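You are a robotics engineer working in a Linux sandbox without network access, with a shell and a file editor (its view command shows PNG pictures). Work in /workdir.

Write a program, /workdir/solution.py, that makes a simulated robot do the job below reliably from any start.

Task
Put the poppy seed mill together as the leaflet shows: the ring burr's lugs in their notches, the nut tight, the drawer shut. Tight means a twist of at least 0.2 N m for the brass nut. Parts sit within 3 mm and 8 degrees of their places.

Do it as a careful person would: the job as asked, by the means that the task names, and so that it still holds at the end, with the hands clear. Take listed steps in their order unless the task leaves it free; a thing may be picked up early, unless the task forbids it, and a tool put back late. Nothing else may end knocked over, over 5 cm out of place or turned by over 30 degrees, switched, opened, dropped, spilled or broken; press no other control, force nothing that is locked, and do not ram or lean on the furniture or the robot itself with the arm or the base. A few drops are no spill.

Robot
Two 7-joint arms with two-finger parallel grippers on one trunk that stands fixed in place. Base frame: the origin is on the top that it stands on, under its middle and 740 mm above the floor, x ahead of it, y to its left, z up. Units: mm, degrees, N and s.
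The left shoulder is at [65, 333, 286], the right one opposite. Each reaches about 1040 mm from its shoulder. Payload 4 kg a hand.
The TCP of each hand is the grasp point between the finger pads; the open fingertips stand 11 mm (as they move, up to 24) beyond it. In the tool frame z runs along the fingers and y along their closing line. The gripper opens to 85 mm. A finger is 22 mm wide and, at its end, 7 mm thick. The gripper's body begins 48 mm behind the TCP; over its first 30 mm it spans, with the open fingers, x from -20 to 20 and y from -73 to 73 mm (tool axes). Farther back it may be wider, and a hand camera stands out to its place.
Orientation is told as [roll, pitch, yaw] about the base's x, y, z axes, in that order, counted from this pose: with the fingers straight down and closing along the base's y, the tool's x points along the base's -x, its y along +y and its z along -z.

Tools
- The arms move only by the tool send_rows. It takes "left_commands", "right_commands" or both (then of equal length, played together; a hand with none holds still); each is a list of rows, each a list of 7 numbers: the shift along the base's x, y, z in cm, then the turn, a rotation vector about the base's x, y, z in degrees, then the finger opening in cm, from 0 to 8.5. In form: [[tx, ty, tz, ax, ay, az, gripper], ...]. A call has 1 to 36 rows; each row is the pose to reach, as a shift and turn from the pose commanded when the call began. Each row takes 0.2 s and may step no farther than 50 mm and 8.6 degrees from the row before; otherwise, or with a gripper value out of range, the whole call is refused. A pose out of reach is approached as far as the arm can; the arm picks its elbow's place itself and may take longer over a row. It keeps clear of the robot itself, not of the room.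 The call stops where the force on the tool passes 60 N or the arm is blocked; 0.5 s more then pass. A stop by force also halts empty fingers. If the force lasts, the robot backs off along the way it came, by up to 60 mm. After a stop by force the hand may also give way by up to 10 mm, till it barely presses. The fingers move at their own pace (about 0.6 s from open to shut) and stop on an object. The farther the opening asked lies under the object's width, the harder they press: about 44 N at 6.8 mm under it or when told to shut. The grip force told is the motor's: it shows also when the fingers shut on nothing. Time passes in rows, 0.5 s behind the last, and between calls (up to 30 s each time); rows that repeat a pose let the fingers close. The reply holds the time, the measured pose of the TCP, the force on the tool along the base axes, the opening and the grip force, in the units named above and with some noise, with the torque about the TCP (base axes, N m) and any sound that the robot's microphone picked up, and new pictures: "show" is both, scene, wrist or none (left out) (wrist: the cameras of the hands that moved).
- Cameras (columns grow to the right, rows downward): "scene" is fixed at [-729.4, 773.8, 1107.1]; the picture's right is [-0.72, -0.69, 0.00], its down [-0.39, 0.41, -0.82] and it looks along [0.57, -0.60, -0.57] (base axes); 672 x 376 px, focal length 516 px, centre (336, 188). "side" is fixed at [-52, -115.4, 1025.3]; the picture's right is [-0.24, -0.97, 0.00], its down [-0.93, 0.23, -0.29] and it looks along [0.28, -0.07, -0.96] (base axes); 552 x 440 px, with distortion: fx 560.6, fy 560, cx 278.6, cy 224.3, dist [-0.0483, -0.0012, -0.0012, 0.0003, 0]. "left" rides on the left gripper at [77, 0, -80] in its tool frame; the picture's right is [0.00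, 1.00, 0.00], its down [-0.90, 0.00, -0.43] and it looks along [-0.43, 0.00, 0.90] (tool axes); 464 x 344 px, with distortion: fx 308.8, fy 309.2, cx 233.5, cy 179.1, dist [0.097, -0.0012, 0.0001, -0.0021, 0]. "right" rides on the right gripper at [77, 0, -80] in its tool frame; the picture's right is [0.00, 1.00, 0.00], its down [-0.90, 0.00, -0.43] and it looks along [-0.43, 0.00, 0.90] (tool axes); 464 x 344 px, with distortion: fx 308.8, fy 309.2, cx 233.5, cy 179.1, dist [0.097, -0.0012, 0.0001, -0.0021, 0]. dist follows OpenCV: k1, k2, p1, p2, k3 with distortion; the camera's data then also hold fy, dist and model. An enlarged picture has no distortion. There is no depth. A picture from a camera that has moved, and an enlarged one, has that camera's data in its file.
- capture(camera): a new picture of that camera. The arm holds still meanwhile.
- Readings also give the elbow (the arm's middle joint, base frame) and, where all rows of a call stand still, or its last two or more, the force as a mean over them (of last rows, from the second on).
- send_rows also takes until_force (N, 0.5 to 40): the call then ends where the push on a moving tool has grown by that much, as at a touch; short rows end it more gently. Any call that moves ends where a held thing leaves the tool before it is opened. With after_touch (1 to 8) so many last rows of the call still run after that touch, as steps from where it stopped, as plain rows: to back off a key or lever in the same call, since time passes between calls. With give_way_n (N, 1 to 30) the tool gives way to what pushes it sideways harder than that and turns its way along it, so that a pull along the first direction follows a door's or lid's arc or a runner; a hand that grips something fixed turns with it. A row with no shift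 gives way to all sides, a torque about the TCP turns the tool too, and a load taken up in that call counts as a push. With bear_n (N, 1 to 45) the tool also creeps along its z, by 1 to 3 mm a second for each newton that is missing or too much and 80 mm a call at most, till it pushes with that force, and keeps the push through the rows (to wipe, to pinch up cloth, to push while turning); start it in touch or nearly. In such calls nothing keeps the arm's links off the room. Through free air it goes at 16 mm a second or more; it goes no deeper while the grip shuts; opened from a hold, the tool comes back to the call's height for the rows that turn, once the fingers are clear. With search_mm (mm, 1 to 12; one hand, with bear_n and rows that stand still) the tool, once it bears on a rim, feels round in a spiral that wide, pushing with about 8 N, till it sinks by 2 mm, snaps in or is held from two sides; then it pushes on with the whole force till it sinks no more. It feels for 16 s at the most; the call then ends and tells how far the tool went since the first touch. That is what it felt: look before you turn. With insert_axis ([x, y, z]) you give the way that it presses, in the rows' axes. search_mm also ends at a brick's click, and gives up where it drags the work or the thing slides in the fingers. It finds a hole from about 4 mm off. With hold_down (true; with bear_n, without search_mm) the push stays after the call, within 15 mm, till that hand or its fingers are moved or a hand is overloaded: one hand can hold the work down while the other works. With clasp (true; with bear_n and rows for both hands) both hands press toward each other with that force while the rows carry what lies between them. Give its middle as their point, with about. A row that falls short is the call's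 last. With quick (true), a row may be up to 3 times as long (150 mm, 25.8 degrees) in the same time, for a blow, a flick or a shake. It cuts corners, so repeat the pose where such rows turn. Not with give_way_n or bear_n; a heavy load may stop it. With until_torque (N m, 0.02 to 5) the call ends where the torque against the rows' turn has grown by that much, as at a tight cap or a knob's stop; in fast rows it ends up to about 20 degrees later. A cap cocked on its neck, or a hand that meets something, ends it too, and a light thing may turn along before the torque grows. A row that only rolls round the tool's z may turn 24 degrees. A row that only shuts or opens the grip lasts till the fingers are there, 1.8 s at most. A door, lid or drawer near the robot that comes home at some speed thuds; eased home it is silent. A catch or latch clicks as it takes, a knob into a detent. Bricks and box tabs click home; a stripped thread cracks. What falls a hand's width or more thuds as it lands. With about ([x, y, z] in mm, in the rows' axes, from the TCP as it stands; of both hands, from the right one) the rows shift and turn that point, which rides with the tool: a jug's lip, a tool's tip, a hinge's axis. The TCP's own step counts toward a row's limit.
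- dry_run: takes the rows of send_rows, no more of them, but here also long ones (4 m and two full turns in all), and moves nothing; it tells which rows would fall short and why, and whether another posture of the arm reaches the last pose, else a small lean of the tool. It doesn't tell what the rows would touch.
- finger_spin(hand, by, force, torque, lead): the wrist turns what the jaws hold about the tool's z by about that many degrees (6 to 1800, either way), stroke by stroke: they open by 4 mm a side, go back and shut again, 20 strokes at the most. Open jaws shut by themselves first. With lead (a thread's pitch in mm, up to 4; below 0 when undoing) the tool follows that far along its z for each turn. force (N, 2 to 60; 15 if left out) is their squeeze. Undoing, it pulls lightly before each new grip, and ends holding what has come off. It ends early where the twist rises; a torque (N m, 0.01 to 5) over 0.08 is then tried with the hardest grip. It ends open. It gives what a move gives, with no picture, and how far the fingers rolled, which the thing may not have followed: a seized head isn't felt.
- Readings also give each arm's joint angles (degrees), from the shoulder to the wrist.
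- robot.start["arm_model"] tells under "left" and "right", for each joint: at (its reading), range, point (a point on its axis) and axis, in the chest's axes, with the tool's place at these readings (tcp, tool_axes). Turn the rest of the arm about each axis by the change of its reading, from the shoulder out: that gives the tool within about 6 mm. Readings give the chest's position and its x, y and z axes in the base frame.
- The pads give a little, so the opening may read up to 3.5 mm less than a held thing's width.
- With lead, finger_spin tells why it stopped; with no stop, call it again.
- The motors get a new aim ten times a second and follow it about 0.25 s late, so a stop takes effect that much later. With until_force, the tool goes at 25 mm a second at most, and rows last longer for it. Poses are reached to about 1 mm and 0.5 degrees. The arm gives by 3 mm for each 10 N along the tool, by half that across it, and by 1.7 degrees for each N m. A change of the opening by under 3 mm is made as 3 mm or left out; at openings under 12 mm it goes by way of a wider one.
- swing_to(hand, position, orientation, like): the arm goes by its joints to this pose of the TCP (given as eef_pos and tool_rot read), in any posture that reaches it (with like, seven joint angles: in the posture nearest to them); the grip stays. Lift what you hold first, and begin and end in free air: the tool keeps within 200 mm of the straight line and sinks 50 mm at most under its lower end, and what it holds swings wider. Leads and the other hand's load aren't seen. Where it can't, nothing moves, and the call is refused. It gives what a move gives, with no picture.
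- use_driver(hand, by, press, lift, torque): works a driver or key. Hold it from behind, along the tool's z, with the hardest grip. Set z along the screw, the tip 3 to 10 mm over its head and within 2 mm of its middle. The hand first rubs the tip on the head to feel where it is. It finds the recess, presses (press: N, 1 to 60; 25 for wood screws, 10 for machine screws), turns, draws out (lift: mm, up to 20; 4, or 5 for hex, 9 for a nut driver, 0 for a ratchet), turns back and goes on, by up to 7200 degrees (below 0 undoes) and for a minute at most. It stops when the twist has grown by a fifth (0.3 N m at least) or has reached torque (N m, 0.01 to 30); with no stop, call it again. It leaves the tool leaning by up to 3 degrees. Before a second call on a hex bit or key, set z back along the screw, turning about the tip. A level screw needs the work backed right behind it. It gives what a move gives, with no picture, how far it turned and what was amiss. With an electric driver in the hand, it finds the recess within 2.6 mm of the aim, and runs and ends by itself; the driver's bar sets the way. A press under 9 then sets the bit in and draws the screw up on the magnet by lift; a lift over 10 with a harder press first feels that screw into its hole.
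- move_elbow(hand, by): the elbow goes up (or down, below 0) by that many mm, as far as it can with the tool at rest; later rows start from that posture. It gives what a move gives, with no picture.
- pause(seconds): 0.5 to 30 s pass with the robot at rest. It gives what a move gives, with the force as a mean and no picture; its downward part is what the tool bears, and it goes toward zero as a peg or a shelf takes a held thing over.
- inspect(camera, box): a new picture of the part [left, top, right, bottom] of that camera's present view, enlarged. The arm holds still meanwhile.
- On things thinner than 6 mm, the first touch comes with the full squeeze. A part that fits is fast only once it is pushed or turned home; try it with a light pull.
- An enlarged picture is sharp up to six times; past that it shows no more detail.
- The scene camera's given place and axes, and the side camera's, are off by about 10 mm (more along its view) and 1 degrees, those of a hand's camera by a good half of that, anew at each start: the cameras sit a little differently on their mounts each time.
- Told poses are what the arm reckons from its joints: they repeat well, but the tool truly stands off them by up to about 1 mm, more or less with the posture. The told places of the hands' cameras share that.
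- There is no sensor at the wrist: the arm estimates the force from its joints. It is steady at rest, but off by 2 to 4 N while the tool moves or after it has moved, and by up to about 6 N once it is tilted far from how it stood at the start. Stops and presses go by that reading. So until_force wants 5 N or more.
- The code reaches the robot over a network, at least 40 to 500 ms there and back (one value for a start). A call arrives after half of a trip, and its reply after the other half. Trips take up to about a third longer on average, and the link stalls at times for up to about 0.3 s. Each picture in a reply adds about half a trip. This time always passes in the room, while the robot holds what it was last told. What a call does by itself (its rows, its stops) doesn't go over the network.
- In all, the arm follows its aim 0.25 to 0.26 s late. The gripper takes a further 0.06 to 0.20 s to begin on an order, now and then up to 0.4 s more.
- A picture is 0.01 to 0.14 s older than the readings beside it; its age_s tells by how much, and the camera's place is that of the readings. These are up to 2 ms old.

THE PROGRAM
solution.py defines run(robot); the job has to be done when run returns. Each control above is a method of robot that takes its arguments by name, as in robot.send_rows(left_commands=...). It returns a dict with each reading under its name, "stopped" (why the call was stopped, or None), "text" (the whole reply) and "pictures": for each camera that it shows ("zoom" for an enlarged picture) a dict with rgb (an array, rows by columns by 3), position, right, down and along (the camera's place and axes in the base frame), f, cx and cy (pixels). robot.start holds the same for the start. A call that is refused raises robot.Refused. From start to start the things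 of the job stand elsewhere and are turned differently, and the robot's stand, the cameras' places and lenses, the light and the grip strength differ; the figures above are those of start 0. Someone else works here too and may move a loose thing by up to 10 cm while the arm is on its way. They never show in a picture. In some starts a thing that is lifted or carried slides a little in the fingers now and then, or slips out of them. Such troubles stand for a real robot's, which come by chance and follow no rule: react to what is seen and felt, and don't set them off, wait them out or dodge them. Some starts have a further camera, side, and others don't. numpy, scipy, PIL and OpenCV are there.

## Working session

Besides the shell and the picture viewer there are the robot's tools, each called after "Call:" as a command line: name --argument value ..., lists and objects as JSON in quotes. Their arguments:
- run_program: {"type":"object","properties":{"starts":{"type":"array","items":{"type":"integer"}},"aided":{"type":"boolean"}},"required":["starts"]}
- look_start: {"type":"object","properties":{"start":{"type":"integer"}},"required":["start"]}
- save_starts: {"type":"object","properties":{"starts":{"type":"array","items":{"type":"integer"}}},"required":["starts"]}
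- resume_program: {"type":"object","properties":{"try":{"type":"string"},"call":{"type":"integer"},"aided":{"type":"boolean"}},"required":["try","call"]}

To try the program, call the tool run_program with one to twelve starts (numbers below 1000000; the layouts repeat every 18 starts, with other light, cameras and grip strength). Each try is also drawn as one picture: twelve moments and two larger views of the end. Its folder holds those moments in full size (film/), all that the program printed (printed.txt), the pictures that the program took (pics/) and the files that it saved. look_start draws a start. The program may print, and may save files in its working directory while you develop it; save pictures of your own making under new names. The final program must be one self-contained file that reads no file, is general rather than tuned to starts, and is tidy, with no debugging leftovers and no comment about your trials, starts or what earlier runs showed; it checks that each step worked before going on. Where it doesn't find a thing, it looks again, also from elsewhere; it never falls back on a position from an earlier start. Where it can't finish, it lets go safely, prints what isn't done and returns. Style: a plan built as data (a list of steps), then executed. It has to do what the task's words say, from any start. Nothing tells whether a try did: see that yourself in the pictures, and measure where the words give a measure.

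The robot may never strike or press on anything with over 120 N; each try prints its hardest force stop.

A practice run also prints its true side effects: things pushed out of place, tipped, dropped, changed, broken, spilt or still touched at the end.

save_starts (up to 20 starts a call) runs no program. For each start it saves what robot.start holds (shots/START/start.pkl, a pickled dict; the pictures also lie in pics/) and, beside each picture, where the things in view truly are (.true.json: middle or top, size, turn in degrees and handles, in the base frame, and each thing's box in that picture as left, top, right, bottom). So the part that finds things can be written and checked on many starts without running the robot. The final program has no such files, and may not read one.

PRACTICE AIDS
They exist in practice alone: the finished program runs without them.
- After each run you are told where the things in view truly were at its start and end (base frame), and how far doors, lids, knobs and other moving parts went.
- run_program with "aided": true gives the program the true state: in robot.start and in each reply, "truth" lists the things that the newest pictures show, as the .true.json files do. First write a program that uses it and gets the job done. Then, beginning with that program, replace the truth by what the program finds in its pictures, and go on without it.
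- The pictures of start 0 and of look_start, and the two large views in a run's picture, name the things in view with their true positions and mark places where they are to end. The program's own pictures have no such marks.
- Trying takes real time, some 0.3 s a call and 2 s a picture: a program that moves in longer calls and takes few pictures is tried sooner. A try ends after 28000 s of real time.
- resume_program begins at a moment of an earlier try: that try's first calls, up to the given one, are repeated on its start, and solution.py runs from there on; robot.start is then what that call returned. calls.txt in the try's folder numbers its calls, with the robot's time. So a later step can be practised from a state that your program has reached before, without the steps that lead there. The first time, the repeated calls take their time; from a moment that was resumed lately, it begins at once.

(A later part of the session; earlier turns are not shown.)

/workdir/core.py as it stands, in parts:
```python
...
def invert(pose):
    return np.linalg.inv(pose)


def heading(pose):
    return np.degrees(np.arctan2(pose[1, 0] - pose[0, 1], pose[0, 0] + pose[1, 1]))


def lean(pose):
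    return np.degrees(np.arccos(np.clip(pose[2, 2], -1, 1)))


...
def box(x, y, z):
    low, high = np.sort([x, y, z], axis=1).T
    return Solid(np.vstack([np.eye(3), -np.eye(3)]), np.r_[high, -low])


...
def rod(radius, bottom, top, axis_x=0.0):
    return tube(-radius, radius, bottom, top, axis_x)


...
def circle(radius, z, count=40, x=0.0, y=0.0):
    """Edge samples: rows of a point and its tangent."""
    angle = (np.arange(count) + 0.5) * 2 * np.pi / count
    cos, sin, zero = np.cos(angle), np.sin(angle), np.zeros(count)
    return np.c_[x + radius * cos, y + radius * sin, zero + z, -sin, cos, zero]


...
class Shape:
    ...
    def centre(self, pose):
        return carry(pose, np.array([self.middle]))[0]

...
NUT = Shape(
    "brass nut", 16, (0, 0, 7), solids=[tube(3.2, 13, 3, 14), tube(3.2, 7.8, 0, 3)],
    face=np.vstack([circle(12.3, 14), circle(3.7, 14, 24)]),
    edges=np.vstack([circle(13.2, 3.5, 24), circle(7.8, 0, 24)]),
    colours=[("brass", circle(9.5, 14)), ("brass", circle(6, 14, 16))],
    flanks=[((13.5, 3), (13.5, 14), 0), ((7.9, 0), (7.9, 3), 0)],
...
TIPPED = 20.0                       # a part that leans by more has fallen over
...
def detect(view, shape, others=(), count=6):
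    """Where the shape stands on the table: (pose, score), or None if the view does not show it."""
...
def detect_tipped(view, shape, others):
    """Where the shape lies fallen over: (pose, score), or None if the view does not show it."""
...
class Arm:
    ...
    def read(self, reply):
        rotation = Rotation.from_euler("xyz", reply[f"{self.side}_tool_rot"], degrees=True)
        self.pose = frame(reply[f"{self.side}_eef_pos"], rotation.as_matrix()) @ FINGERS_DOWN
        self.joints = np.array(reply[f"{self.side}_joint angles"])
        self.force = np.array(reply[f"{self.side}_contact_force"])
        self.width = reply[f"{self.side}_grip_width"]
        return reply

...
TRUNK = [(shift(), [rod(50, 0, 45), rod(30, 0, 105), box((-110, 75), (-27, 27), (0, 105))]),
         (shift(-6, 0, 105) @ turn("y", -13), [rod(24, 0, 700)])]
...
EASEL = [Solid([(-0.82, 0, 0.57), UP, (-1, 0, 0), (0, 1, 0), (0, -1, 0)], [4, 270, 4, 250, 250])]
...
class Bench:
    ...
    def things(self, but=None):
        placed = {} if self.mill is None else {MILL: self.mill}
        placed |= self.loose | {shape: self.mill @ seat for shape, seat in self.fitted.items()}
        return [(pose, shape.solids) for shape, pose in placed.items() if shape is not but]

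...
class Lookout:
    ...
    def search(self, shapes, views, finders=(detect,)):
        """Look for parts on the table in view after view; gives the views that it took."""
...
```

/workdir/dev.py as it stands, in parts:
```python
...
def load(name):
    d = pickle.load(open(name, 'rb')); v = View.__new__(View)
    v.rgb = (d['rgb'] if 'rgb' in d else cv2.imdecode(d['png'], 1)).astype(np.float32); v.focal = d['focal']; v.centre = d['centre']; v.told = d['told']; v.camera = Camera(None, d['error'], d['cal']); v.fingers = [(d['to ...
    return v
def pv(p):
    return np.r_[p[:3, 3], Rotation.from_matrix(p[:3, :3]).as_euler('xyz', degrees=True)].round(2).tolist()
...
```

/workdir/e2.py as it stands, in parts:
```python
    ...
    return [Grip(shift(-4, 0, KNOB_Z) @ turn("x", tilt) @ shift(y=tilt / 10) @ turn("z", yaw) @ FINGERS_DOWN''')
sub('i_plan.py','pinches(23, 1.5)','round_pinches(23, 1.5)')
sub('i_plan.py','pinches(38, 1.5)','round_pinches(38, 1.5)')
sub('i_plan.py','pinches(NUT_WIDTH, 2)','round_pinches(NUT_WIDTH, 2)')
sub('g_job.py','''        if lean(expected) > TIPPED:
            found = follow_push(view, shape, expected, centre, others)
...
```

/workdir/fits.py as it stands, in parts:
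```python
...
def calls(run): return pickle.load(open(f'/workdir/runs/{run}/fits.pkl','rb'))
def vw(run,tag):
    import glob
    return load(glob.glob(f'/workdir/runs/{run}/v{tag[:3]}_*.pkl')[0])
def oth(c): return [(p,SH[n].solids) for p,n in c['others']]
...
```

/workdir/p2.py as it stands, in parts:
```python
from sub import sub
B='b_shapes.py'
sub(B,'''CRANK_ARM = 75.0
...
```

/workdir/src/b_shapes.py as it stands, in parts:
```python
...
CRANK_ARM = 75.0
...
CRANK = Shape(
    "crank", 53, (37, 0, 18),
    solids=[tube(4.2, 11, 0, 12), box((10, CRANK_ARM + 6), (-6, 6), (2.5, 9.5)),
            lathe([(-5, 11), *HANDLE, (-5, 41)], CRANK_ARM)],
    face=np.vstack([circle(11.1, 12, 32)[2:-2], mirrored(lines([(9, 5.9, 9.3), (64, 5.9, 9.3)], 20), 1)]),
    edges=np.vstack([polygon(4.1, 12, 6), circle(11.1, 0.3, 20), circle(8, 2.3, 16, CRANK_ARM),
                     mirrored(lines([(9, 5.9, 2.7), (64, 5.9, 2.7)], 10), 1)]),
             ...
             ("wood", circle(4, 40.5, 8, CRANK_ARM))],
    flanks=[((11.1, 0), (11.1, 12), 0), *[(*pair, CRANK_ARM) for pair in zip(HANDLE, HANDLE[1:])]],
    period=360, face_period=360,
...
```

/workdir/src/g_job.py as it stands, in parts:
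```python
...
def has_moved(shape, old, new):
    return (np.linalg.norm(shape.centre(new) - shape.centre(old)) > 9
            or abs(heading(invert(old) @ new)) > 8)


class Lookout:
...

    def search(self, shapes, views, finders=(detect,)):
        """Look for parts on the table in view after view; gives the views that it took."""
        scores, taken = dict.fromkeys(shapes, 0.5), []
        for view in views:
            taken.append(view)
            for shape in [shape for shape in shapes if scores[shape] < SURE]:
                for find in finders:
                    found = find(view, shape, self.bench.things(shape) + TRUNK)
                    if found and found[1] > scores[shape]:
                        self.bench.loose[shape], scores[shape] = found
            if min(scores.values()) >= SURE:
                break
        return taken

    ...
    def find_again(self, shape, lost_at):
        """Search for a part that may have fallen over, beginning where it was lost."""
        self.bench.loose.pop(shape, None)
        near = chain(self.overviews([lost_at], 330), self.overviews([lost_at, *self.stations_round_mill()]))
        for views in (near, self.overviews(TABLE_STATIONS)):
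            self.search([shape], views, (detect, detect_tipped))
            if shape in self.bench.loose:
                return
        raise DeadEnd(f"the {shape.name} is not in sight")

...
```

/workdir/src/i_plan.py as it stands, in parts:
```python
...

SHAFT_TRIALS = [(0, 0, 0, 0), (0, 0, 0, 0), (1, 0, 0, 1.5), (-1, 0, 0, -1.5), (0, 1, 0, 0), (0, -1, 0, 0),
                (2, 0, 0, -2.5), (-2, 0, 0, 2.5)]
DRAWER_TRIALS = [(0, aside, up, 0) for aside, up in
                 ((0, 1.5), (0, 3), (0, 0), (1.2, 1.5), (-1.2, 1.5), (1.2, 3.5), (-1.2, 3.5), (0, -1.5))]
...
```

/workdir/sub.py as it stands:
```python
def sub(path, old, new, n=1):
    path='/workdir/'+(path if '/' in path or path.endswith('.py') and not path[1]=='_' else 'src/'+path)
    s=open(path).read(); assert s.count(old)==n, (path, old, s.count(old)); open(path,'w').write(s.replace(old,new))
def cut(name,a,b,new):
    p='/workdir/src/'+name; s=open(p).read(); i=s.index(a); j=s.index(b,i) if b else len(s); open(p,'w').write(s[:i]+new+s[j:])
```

```bash
cd /workdir && cat > t33.py <<'EOF'
import glob,re,sys
name=sys.argv[1]
for r in sorted(glob.glob('runs/04[148]_*')+glob.glob('runs/03[014]_*')+glob.glob('runs/049*')+glob.glob('runs/05*')):
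    try: L=open(r+'/log.txt').read().replace('np.float64','').split('\n')
    except FileNotFoundError: continue
    i=0
    while i<len(L):
        if L[i].startswith('take') and name in L[i]:
            j=i+1
            while j<len(L) and not L[j].startswith(('take','==','!!','set down')): j+=1
            B=L[i:j]; push=[l for l in B if l.startswith('  push')]; mills=[l for l in B if l.startswith('  mill')]; al=[l for l in B if l.startswith('  along')]
            feels=[re.search(r'part \[([^\]]*)\]',l).group(1).split(', ') for l in B if l.startswith('  feel')]
            if len(feels)>3 or '-a' in sys.argv and len(feels)>2: print(r[5:],L[i].split(name)[1],push and push[-1].split(name)[1],[f[2] for f in feels[2::2]])
            i=j
        else: i+=1
EOF
for n in "ring burr" crank "cone burr" "thrust washer" "brass nut" "brass funnel" "seed drawer"; do echo "$n: $(python3 t33.py "$n" -a | wc -l)"; python3 t33.py "$n"; done; python3 t33.py "ring burr" -a | sed 's/.*lean [0-9]* *\[//; s/\].*//' | awk -F, '{printf "%s", $3}'
```

```text
ring burr: 75
030_start363  right cost 0.7 lean 12  [1.0, 0.5, -1.8] 0.78 ['66.9', '66.8', '64.3']
030_start369  left cost 0.7 lean 12  [-0.5, -1.4, -2.1] 0.8 ['65.8', '77.9', '66.3', '78.5', '66.8', '64.2']
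030_start370  left cost 0.7 lean 12  [-0.6, 0.7, -0.8] 0.72 ['67.3', '67.5', '67.5', '66.5', '67.5', '67.4', '80.2', '71.9']
031_start377  left cost 0.8 lean 12  [-0.6, 0.6, -0.2] 0.84 ['79.1', '77.3', '77.6', '78.5', '77.0', '79.6']
031_start380  left cost 0.9 lean 12  [-0.3, -0.0, -1.6] 0.82 ['78.7', '79.3', '79.3', '63.1']
031_start381  right cost 0.7 lean 12  [-0.7, 1.6, 0.1] 0.64 ['78.3', '65.6', '78.5', '79.3', '66.5', '80.4', '81.0', '80.1']
034_start394  left cost 0.8 lean 12  [-0.4, 0.1, 0.2] 0.85 ['66.6', '68.7', '67.8', '78.8', '80.2', '66.2', '79.2', '79.8']
041_start396  left cost 0.6 lean 12  [-1.0, -0.2, -0.9] 0.76 ['66.0', '63.9']
041_start404  left cost 1.2 lean 12  [0.5, -0.3, 0.7] 0.81 ['65.6', '66.2', '65.9', '63.7']
044_start414  left cost 0.6 lean 12  [-0.1, 0.0, -0.2] 0.79 ['67.5', '67.1', '80.7', '67.4', '66.6', '80.3', '79.2', '80.0']
044_start415  left cost 0.9 lean 12  [-0.7, 0.7, -1.0] 0.78 ['68.3', '68.3', '68.0']
048_start425  right cost 0.8 lean 0  [0.1, -0.1, -0.0] 0.75 ['77.5', '63.4']
048_start427  right cost 1.0 lean 12  [0.1, 0.6, -1.8] 0.75 ['67.3', '67.3', '67.5', '79.7', '76.9', '80.4', '79.2', '79.8']
crank: 68
031_start379  left cost 0.1 lean 0  [0.2, 0.4, -0.5] 0.92 ['137.3', '128.3']
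034_start386  left cost 0.0 lean 0  [0.1, -0.8, 0.6] 0.94 ['137.2', '128.1']
041_start406  right cost 9.0 lean 25  [-0.1, -0.7, 3.8] 0.74 ['137.8', '140.4', '131.4', '135.2', '135.0', '129.3']
cone burr: 68
030_start360  left cost 0.4 lean 0  [0.3, 0.0, -0.0] 0.83 ['127.4', '88.6']
030_start364  left cost 0.0 lean 0  [0.2, 0.2, 0.0] 0.86 ['127.8', '87.8']
031_start373  right cost 1.7 lean 0  [0.4, 0.0, 0.0] 0.88 ['127.6', '87.4']
031_start374  right cost 1.2 lean 12  [0.8, -0.0, 0.0] 0.77 ['127.2', '127.6', '88.5']
031_start381  right cost 1.4 lean 0  [0.2, -0.0, -0.0] 0.77 ['127.9', '88.2']
031_start382  left cost 0.0 lean 0  [0.7, -0.3, 0.0] 0.88 ['127.6', '88.5']
034_start392  right cost 1.2 lean 12  [-0.3, -0.7, 0.0] 0.9 ['127.4', '88.8']
041_start405  left cost 0.6 lean 12  [-0.2, -0.5, 0.0] 0.83 ['127.7', '88.0']
044_start410  right cost 1.2 lean 12  [0.6, -0.6, 0.0] 0.84 ['127.9', '88.6']
thrust washer: 72
030_start365  left cost 0.3 lean 0  [0.9, 0.9, -0.0] 0.88 ['126.6', '87.5']
031_start375  left cost 0.0 lean 0  [0.4, -0.0, 0.0] 0.85 ['125.8', '125.7', '125.5', '125.8', '125.8', '125.9', '86.1']
034_start385  left cost 0.0 lean 0  [0.8, 1.7, -0.0] 0.29 ['125.7', '127.5', '126.7', '127.2', '126.5']
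034_start393  left cost 3.8 lean 0  [3.9, 3.4, 0.0] 0.29 ['121.0']
041_start396  left cost 1.1 lean 12  [0.2, 0.4, 0.0] 0.88 ['126.2', '87.1']
041_start403  left cost 0.0 lean 0  [0.2, -0.5, 0.0] 0.86 ['126.9', '87.2']
041_start405  left cost 0.7 lean 12  [-0.2, -0.1, -0.0] 0.8 ['128.3', '87.7']
044_start408  left cost 0.1 lean 0  [0.6, -0.1, 0.0] 0.8 ['127.6', '86.2']
044_start409  left cost 2.4 lean 6  [-0.2, -0.4, 0.0] 0.87 ['126.8', '85.8']
048_start419  left cost 0.4 lean 0  [0.2, 0.6, 0.0] 0.89 ['127.3', '87.2']
048_start429  left cost 0.0 lean 0  [0.9, 0.0, 0.0] 0.8 ['127.5', '127.5', '87.7']
brass nut: 63
031_start379  right cost 5.6 lean 25  [0.2, 0.3, 0.0] 0.9 ['153.1', '146.2']
041_start396  left cost 0.0 lean 0  [0.6, 0.2, -0.0] 0.93 ['153.2', '145.5']
041_start401  right cost 0.0 lean 0  [0.2, -0.1, -0.0] 0.94 ['152.1', '145.7']
044_start413  left cost 0.6 lean 12  [0.7, -0.4, 0.0] 0.96 ['153.7', '153.7', '146.4']
048_start421  left cost 0.0 lean 0  [0.2, -0.0, 0.0] 0.93 ['153.4', '145.8']
048_start423  left cost 0.6 lean 0  [0.3, -0.3, -0.0] 0.94 ['155.7', '145.9']
048_start425  right cost 3.4 lean 12  [0.1, 0.5, 0.0] 0.87 ['153.3', '145.8']
brass funnel: 71
030_start360  left cost 0.1 lean 29  [-0.3, 1.2, 0.0] 0.94 ['93.5']
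030_start360  left cost 0.1 lean 29  [0.7, -0.0, -0.0] 0.93 ['91.9', '91.0', '91.0', '82.2']
030_start361  left cost 0.1 lean 29  [0.9, 0.4, 0.0] 0.89 ['91.6', '81.9']
030_start363  right cost 0.0 lean 29  [0.9, 0.1, 0.0] 0.88 ['90.2', '82.1']
030_start366  right cost 0.0 lean 29  [0.7, -1.4, 0.0] 0.88 ['91.8', '82.1']
030_start368  left cost 0.1 lean 29  [-1.3, -1.6, 0.0] 0.84 ['89.7', '90.0', '90.4', '92.6', '92.6', '82.2']
031_start372  right cost 0.0 lean 29  [0.4, 0.8, 0.0] 0.89 ['89.9', '82.2']
031_start375  right cost 0.0 lean 29  [0.7, -1.4, 0.0] 0.9 ['92.4', '91.3', '82.8']
031_start376  left cost 0.1 lean 29  [1.2, 0.7, -0.0] 0.92 ['91.5', '82.2']
034_start389  right cost 0.0 lean 29  [1.3, 0.4, 0.0] 0.91 ['91.9', '82.0']
034_start390  right cost 0.0 lean 29  [0.9, 1.0, 0.0] 0.91 ['94.1', '93.8', '94.0', '93.6', '94.2', '94.2', '93.6', '93.9']
034_start392  left cost 0.1 lean 29  [1.3, -0.5, 0.0] 0.9 ['91.8', '82.1']
034_start394  left cost 0.1 lean 29  [1.5, 0.4, 0.0] 0.9 ['93.4', '93.0', '93.1', '93.1', '93.2', '93.4', '91.3', '93.2']
034_start394  left cost 0.1 lean 29  [0.1, 0.7, 0.0] 0.9 ['91.2', '82.0']
034_start395  left cost 0.1 lean 29  [0.0, -0.7, 0.0] 0.88 ['90.2', '81.8']
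041_start401  left cost 0.1 lean 29  [0.2, -0.0, 0.0] 0.92 ['92.2', '82.3']
041_start404  left cost 0.1 lean 29  [0.2, -0.4, 0.0] 0.89 ['92.8', '93.3', '84.1']
041_start406  left cost 0.2 lean 29  [0.6, 0.1, 0.0] 0.9 ['91.2', '82.2']
044_start410  left cost 0.1 lean 29  [0.2, -0.9, 0.0] 0.84 ['91.8', '81.8']
044_start411  right cost 0.0 lean 29  [-0.4, -0.8, 0.0] 0.87 ['90.4', '82.2']
044_start413  left cost 0.1 lean 29  [-0.1, -1.0, 0.0] 0.79 ['90.0', '88.2', '90.3', '81.5']
048_start426  right cost 0.0 lean 29  [1.2, 0.7, 0.0] 0.89 ['91.8', '91.7', '81.6']
048_start430  left cost 0.1 lean 29  [0.8, -0.4, 0.0] 0.91 ['92.4', '92.4', '82.2']
seed drawer: 63
030_start362  left cost 1.6 lean 12  [0.3, 0.3, -0.0] 0.94 ['10.2', '10.8', '8.5', '9.2']
031_start376  left cost 1.0 lean 12  [0.0, 0.0, -0.0] 0.86 ['9.8', '11.5', '7.2', '10.3']
031_start382  left cost 0.8 lean 12  [-0.0, 0.2, 0.0] 0.83 ['9.3', '10.4']
034_start387  left cost 3.5 lean 12  [-0.0, -0.2, 0.1] 0.96 ['8.3', '10.1', '6.4', '9.6', '10.3']
041_start396  right cost 4.0 lean 25  [0.1, -1.6, 1.2] 0.86 ['9.6', '11.4', '8.3', '9.2']
041_start402  right cost 9.2 lean 35  [-0.6, -0.8, 0.2] 0.92 ['9.2', '10.9', '8.7', '9.6', '10.4']
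044_start408  left cost 1.5 lean 12  [0.2, 0.1, 0.3] 0.86 ['9.2', '11.1', '9.0', '9.3']
044_start414  right cost 4.0 lean 25  [0.2, -0.3, 0.2] 0.92 ['9.2', '11.0', '7.4']
048_start420  right cost 9.0 lean 35  [-0.5, -0.9, 0.5] 0.91 ['9.7', '11.2']
 -0.2 0.2 1.0 -1.8 -1.1 1.5 0.5 1.2 1.6 -2.1 -0.8 -0.1 -0.7 1.5 -0.8 1.2 0.6 -0.2 -0.2 0.0 -0.6 -0.1 -1.6 0.1 0.5 -1.3 0.5 2.7 0.3 0.1 1.3 -0.8 -0.7 1.3 0.2 0.6 -0.5 -0.9 1.4 -0.7 -1.1 0.4 -0.7 0.2 0.7 -0.4 0.0 -0.3 0.9 -0.9 0.8 0.1 -0.0 0.6 -0.2 -0.5 -1.0 1.3 -0.6 0.6 -1.7 1.2 1.0 0.8 0.3 -1.3 -0.8 -0.0 1.5 -1.8 -0.3 -0.8 1.1 0.5 -0.1
```

```bash
cd /workdir && ls runs/048_start421 | grep -v "^v[0-9]\|^state"; cat > t34.py <<'EOF'
import glob,re,sys,numpy as np
name='ring burr'; D=[]
for r in sorted(glob.glob('runs/04[148]_*')+glob.glob('runs/03[014]_*')):
    L=open(r+'/log.txt').read().replace('np.float64','').split('\n')
    for i,l in enumerate(L):
        if l.startswith('take') and name in l:
            j=i+1
            while j<len(L) and not L[j].startswith(('take','==','!!','set down')): j+=1
            B=L[i:j]; num=lambda l:[float(x) for x in re.search(r'\[([^\]]*)\]',l).group(1).split(',')]
            push=[num(l) for l in B if l.startswith('  push')]; al=[num(l) for l in B if l.startswith('  along')]
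            sl=[num(l) for l in B if l.startswith('  slide')]
            feels=[l for l in B if l.startswith('  feel')]
            if len(feels)==3 and al: D.append((r[5:],push[-1][2],push[-1][0],push[-1][1],al[0][5]%180-90,l.split()[5],l.split()[-1]))
A=np.array([d[1:5] for d in D]); print(len(A),np.corrcoef(A.T)[3].round(2),np.polyfit(A[:,0],A[:,3],1),A.std(0))
print([(d[0][-3:],d[1],round(d[4],1)) for d in D if d[0][:3]=='048'])
EOF
python3 t34.py
```

```text
calls.txt
film
film.png
fits.pkl
log.txt
pics
printed.txt
solution.py
62 [-0.09  0.16  0.19  1.  ] [-3.29572086  4.36368791] [ 0.8935018   0.54647675  0.47105611 33.90029468]
[('419', 1.0, 73.5), ('420', 0.8, 22.6), ('421', 0.3, -0.1), ('422', -1.3, 0.0), ('423', -0.8, -0.1), ('426', 1.5, 6.0), ('427', -0.3, -83.9), ('428', -0.8, 1.0), ('429', 1.1, 38.9), ('430', 0.5, 0.0), ('442', -0.1, 29.9)]
```

```bash
cd /workdir && cat > ed.py <<'EOF'
from sub import sub,cut
cut('i_plan.py','SHAFT_TRIALS = ','DRAWER_TRIALS = ','''SHAFT_TRIALS = [(0, 0, 0, 0), (0, 0, 0, 0), (0, 0, 0, 2), (0, 0, 0, -2), (1, 0, 0, 0), (-1, 0, 0, 0),
                (0, 1, 0, 0), (0, -1, 0, 0), (0, 0, 0, 4), (0, 0, 0, -4)]
''')
sub('g_job.py','''    def search(self, shapes, views, finders=(detect,)):
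        """Look for parts on the table in view after view; gives the views that it took."""''','''    def search(self, shapes, views, finders=(detect,), screens=()):
        """Look for parts on the table, but not behind the screens; gives the views that it took."""''')
sub('g_job.py','self.bench.things(shape) + TRUNK)','[*self.bench.things(shape), *TRUNK, *screens])')
sub('g_job.py','''(detect, detect_tipped))
''','''(detect, detect_tipped), [(self.bench.mill @ self.bench.easel, EASEL)])
''')
EOF
python3 ed.py && ./b.sh && cat > t35.py <<'EOF'
from fits import *
run='048_start427'; C=calls(run)
st=pickle.load(open(f'runs/{run}/state10.pkl','rb'))
for c in C:
    if c['fn']=='detect_tipped' and c['shape']=='brass nut' and c['result']:
        v=vw(run,c['view']); r=detect_tipped(v,NUT,oth(c)+TRUNK+[(st['mill']@st['easel'],EASEL)])
        print(c['view'],np.round(pv(c['result'][0]))[:2],round(float(c['result'][1]),2), r and (np.round(pv(r[0])).tolist(), round(float(r[1]),2)),flush=True)
EOF
python3 t35.py; ./lg.sh 048_start429 "put the crank on" 400 | awk '/put the nut on/{exit} {print}' | grep -E "!!|^take|tipped.*\(|detect.*crank \(|set down" | cut -c1-130
```

```text
095_r [ 662. -272.] 0.6 None
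096_r [ 433. -314.] 0.39 ([432.0, -314.0, 13.0, 21.0, 90.0, 0.0], 0.38)
099_r [ 659. -255.] 0.57 None
100_r [ 660. -332.] 0.5 ([385.0, -320.0, 13.0, 1.0, 90.0, 0.0], 0.43)
take #220 t562 crank left cost 1.2 lean 0
  detect 054_l crank ([204.8, -270.4, -0.0, 26.1], 0.84)
  detect 055_l crank ([204.8, -270.3, -0.0, 26.0], 0.79)
!! #236 t623 put the crank on the shaft's hexagon: the left arm was stopped: stopped in row 15 (left: the held thing left the tool
  detect 060_l crank ([240.1, -279.9, 0.0, 103.6], 0.97)
take #249 t668 crank left cost 0.5 lean 0
  detect 061_l crank ([242.4, -284.0, 0.0, 104.8], 0.62)
  detect 062_l crank ([240.4, -280.4, -0.0, 103.6], 0.8)
!! #264 t718 put the crank on the shaft's hexagon: the left arm was stopped: stopped in row 9 (left: the held thing left the tool;
  tipped 067_l crank ([275.9, -273.9, 11.0, 81.0, 2.6, 178.7], 0.62)
  tipped 068_l crank ([275.8, -274.0, 11.0, 81.0, 2.6, 178.9], 0.62)
  detect 069_l crank ([278.0, -270.2, 0.0, 178.4], 0.55)
  tipped 069_l crank ([279.8, -267.8, 15.0, 180.0, -19.6, 172.9], 0.65)
  tipped 070_l crank ([275.6, -274.1, 11.0, 81.0, 2.6, 178.8], 0.63)
  detect 071_l crank ([176.5, -124.7, 0.0, 113.1], 0.31)
  tipped 071_l crank ([276.1, -273.4, 11.0, 81.0, 2.6, 178.5], 0.63)
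  tipped 072_l crank ([276.8, -274.2, 11.0, 81.0, 2.6, -179.9], 0.71)
take #303 t918 crank left cost 1.0 lean 52
  tipped 074_l crank ([275.9, -274.5, 11.0, 81.0, 2.6, 177.9], 0.63)
set down #322 t1008 1
  detect 077_l crank ([213.0, -234.1, -0.0, 3.1], 0.91)
take #331 t1022 crank left cost 0.8 lean 0
  detect 078_l crank ([210.5, -234.4, -0.0, 2.3], 0.64)
  detect 079_l crank ([210.5, -234.3, -0.0, 2.3], 0.62)
!! #344 t1068 put the crank on the shaft's hexagon: the left arm was stopped: stopped in row 4 (left: the held thing left the tool
  detect 084_l crank ([190.9, -242.1, -0.0, 1.3], 0.89)
take #357 t1116 crank left cost 0.8 lean 0
  detect 085_l crank ([188.5, -242.0, -0.0, 0.5], 0.68)
  detect 086_l crank ([191.5, -242.5, -0.0, 1.3], 0.79)<sys>:0: UserWarning: Gimbal lock detected. Setting third angle to zero since it is not possible to uniquely determine all angles.
```

```bash
cd /workdir && cat > ed.py <<'EOF'
from sub import sub,cut
sub('g_job.py','''    return (np.linalg.norm(shape.centre(new) - shape.centre(old)) > 9
            or abs(heading(invert(old) @ new)) > 8)''','''    change = invert(old) @ new
    return (np.linalg.norm(shape.centre(new) - shape.centre(old)) > 9
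            or abs(heading(change)) > 8 or lean(change) > TIPPED)''')
EOF
python3 ed.py && ./b.sh; ./lg.sh 048_start429 "#331" 8; python3 fits.py 048_start429 3 0.6 079 080 086 074 062 087
```

```text
take #331 t1022 crank left cost 0.8 lean 0
  detect 078_l seed drawer None
  detect 078_l brass nut None
  detect 078_l crank ([210.5, -234.4, -0.0, 2.3], 0.64)
  detect 079_l crank ([210.5, -234.3, -0.0, 2.3], 0.62)
  push 079_l crank [0.4, -0.6, 0.1] 0.79
  push 080_l crank [-0.3, -1.0, -0.0] 0.79
  slide 081_l crank [-0.1, 0.5, 0.0, -0.0, 0.0, 0.2] 0.86 w 12.0
```

View /workdir/v/a.png

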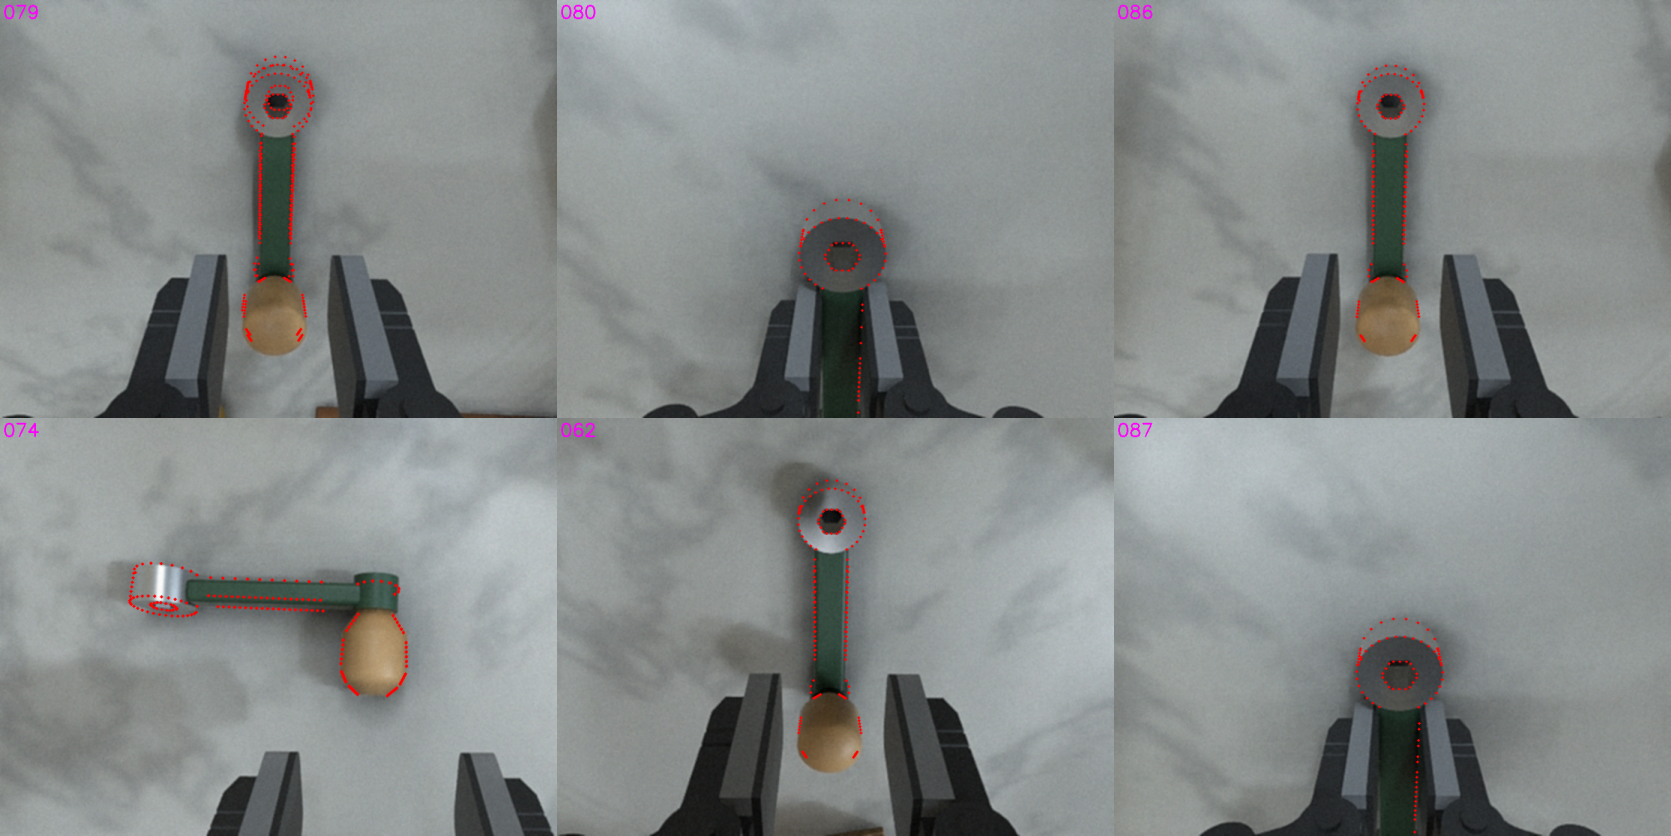

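```bash
cd /workdir && cat > ed.py <<'EOF'
from sub import sub,cut
sub('b_shapes.py','circle(8, 2.3, 16, CRANK_ARM)','circle(7.4, 0.3, 12, CRANK_ARM)')
sub('b_shapes.py','''box((10, CRANK_ARM + 6), (-6, 6), (2.5, 9.5)),
''','''box((10, CRANK_ARM), (-6, 6), (2.5, 9.5)), rod(7.4, 0, 12, CRANK_ARM),
''')
sub('b_shapes.py','''    flanks=[((11.1, 0), (11.1, 12), 0), *[(*pair''','''    flanks=[((11.1, 0), (11.1, 12), 0), ((7.4, 0), (7.4, 12), CRANK_ARM),
            *[(*pair''')
EOF
python3 ed.py && ./b.sh && cat > t31.py <<'EOF'
from fits import *
import warnings; warnings.simplefilter('ignore')
run=sys.argv[1]; C=calls(run); seen=set()
for c in C:
    if c['fn'] in('detect','detect_tipped') and c['shape']=='crank' and c['view'][:3] in sys.argv[2:] and c['view'] not in seen:
        seen.add(c['view']); v=vw(run,c['view']); o=oth(c)
        r=detect_tipped(v,CRANK,o); u=detect(v,CRANK,o)
        print(c['view'], u and (np.round(pv(u[0]),1)[[0,1,5]].tolist(), round(float(u[1]),2)), r and (np.round(pv(r[0])).tolist(), round(float(r[1]),2)),flush=True)
EOF
(python3 t31.py 044_start418 049 056 057 058 064 080 083 105 > o1.txt &  python3 t31.py 048_start429 062 067 069 072 074 077 079 086 > o2.txt; wait); cat o1.txt o2.txt
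```

```text
049_l ([54.7, -147.8, 138.6], 0.89) ([38.0, -136.0, 15.0, 180.0, -20.0, 135.0], 0.51)
056_l ([141.2, 13.6, 73.4], 0.26) None
057_l None ([237.0, 21.0, 15.0, -180.0, -20.0, -110.0], 0.7)
058_l None ([236.0, 18.0, 15.0, -180.0, -20.0, -110.0], 0.77)
064_l None None
080_r None ([219.0, 3.0, 11.0, -81.0, 3.0, 95.0], 0.65)
083_r None ([219.0, 3.0, 11.0, -81.0, 3.0, 96.0], 0.6)
105_r ([214.0, 20.0, 1.4], 0.9) None
062_l ([240.4, -280.4, 103.5], 0.82) None
067_l None ([276.0, -274.0, 11.0, 81.0, 3.0, 179.0], 0.65)
069_l ([277.8, -270.2, 178.4], 0.55) ([280.0, -268.0, 15.0, 180.0, -20.0, 173.0], 0.64)
072_l None ([276.0, -274.0, 11.0, 81.0, 3.0, 179.0], 0.53)
074_l None ([276.0, -273.0, 11.0, 81.0, 3.0, 179.0], 0.62)
077_l ([213.0, -234.1, 3.1], 0.91) None
079_l ([210.4, -234.3, 2.5], 0.65) None
086_l ([191.5, -242.5, 1.3], 0.8) None
```

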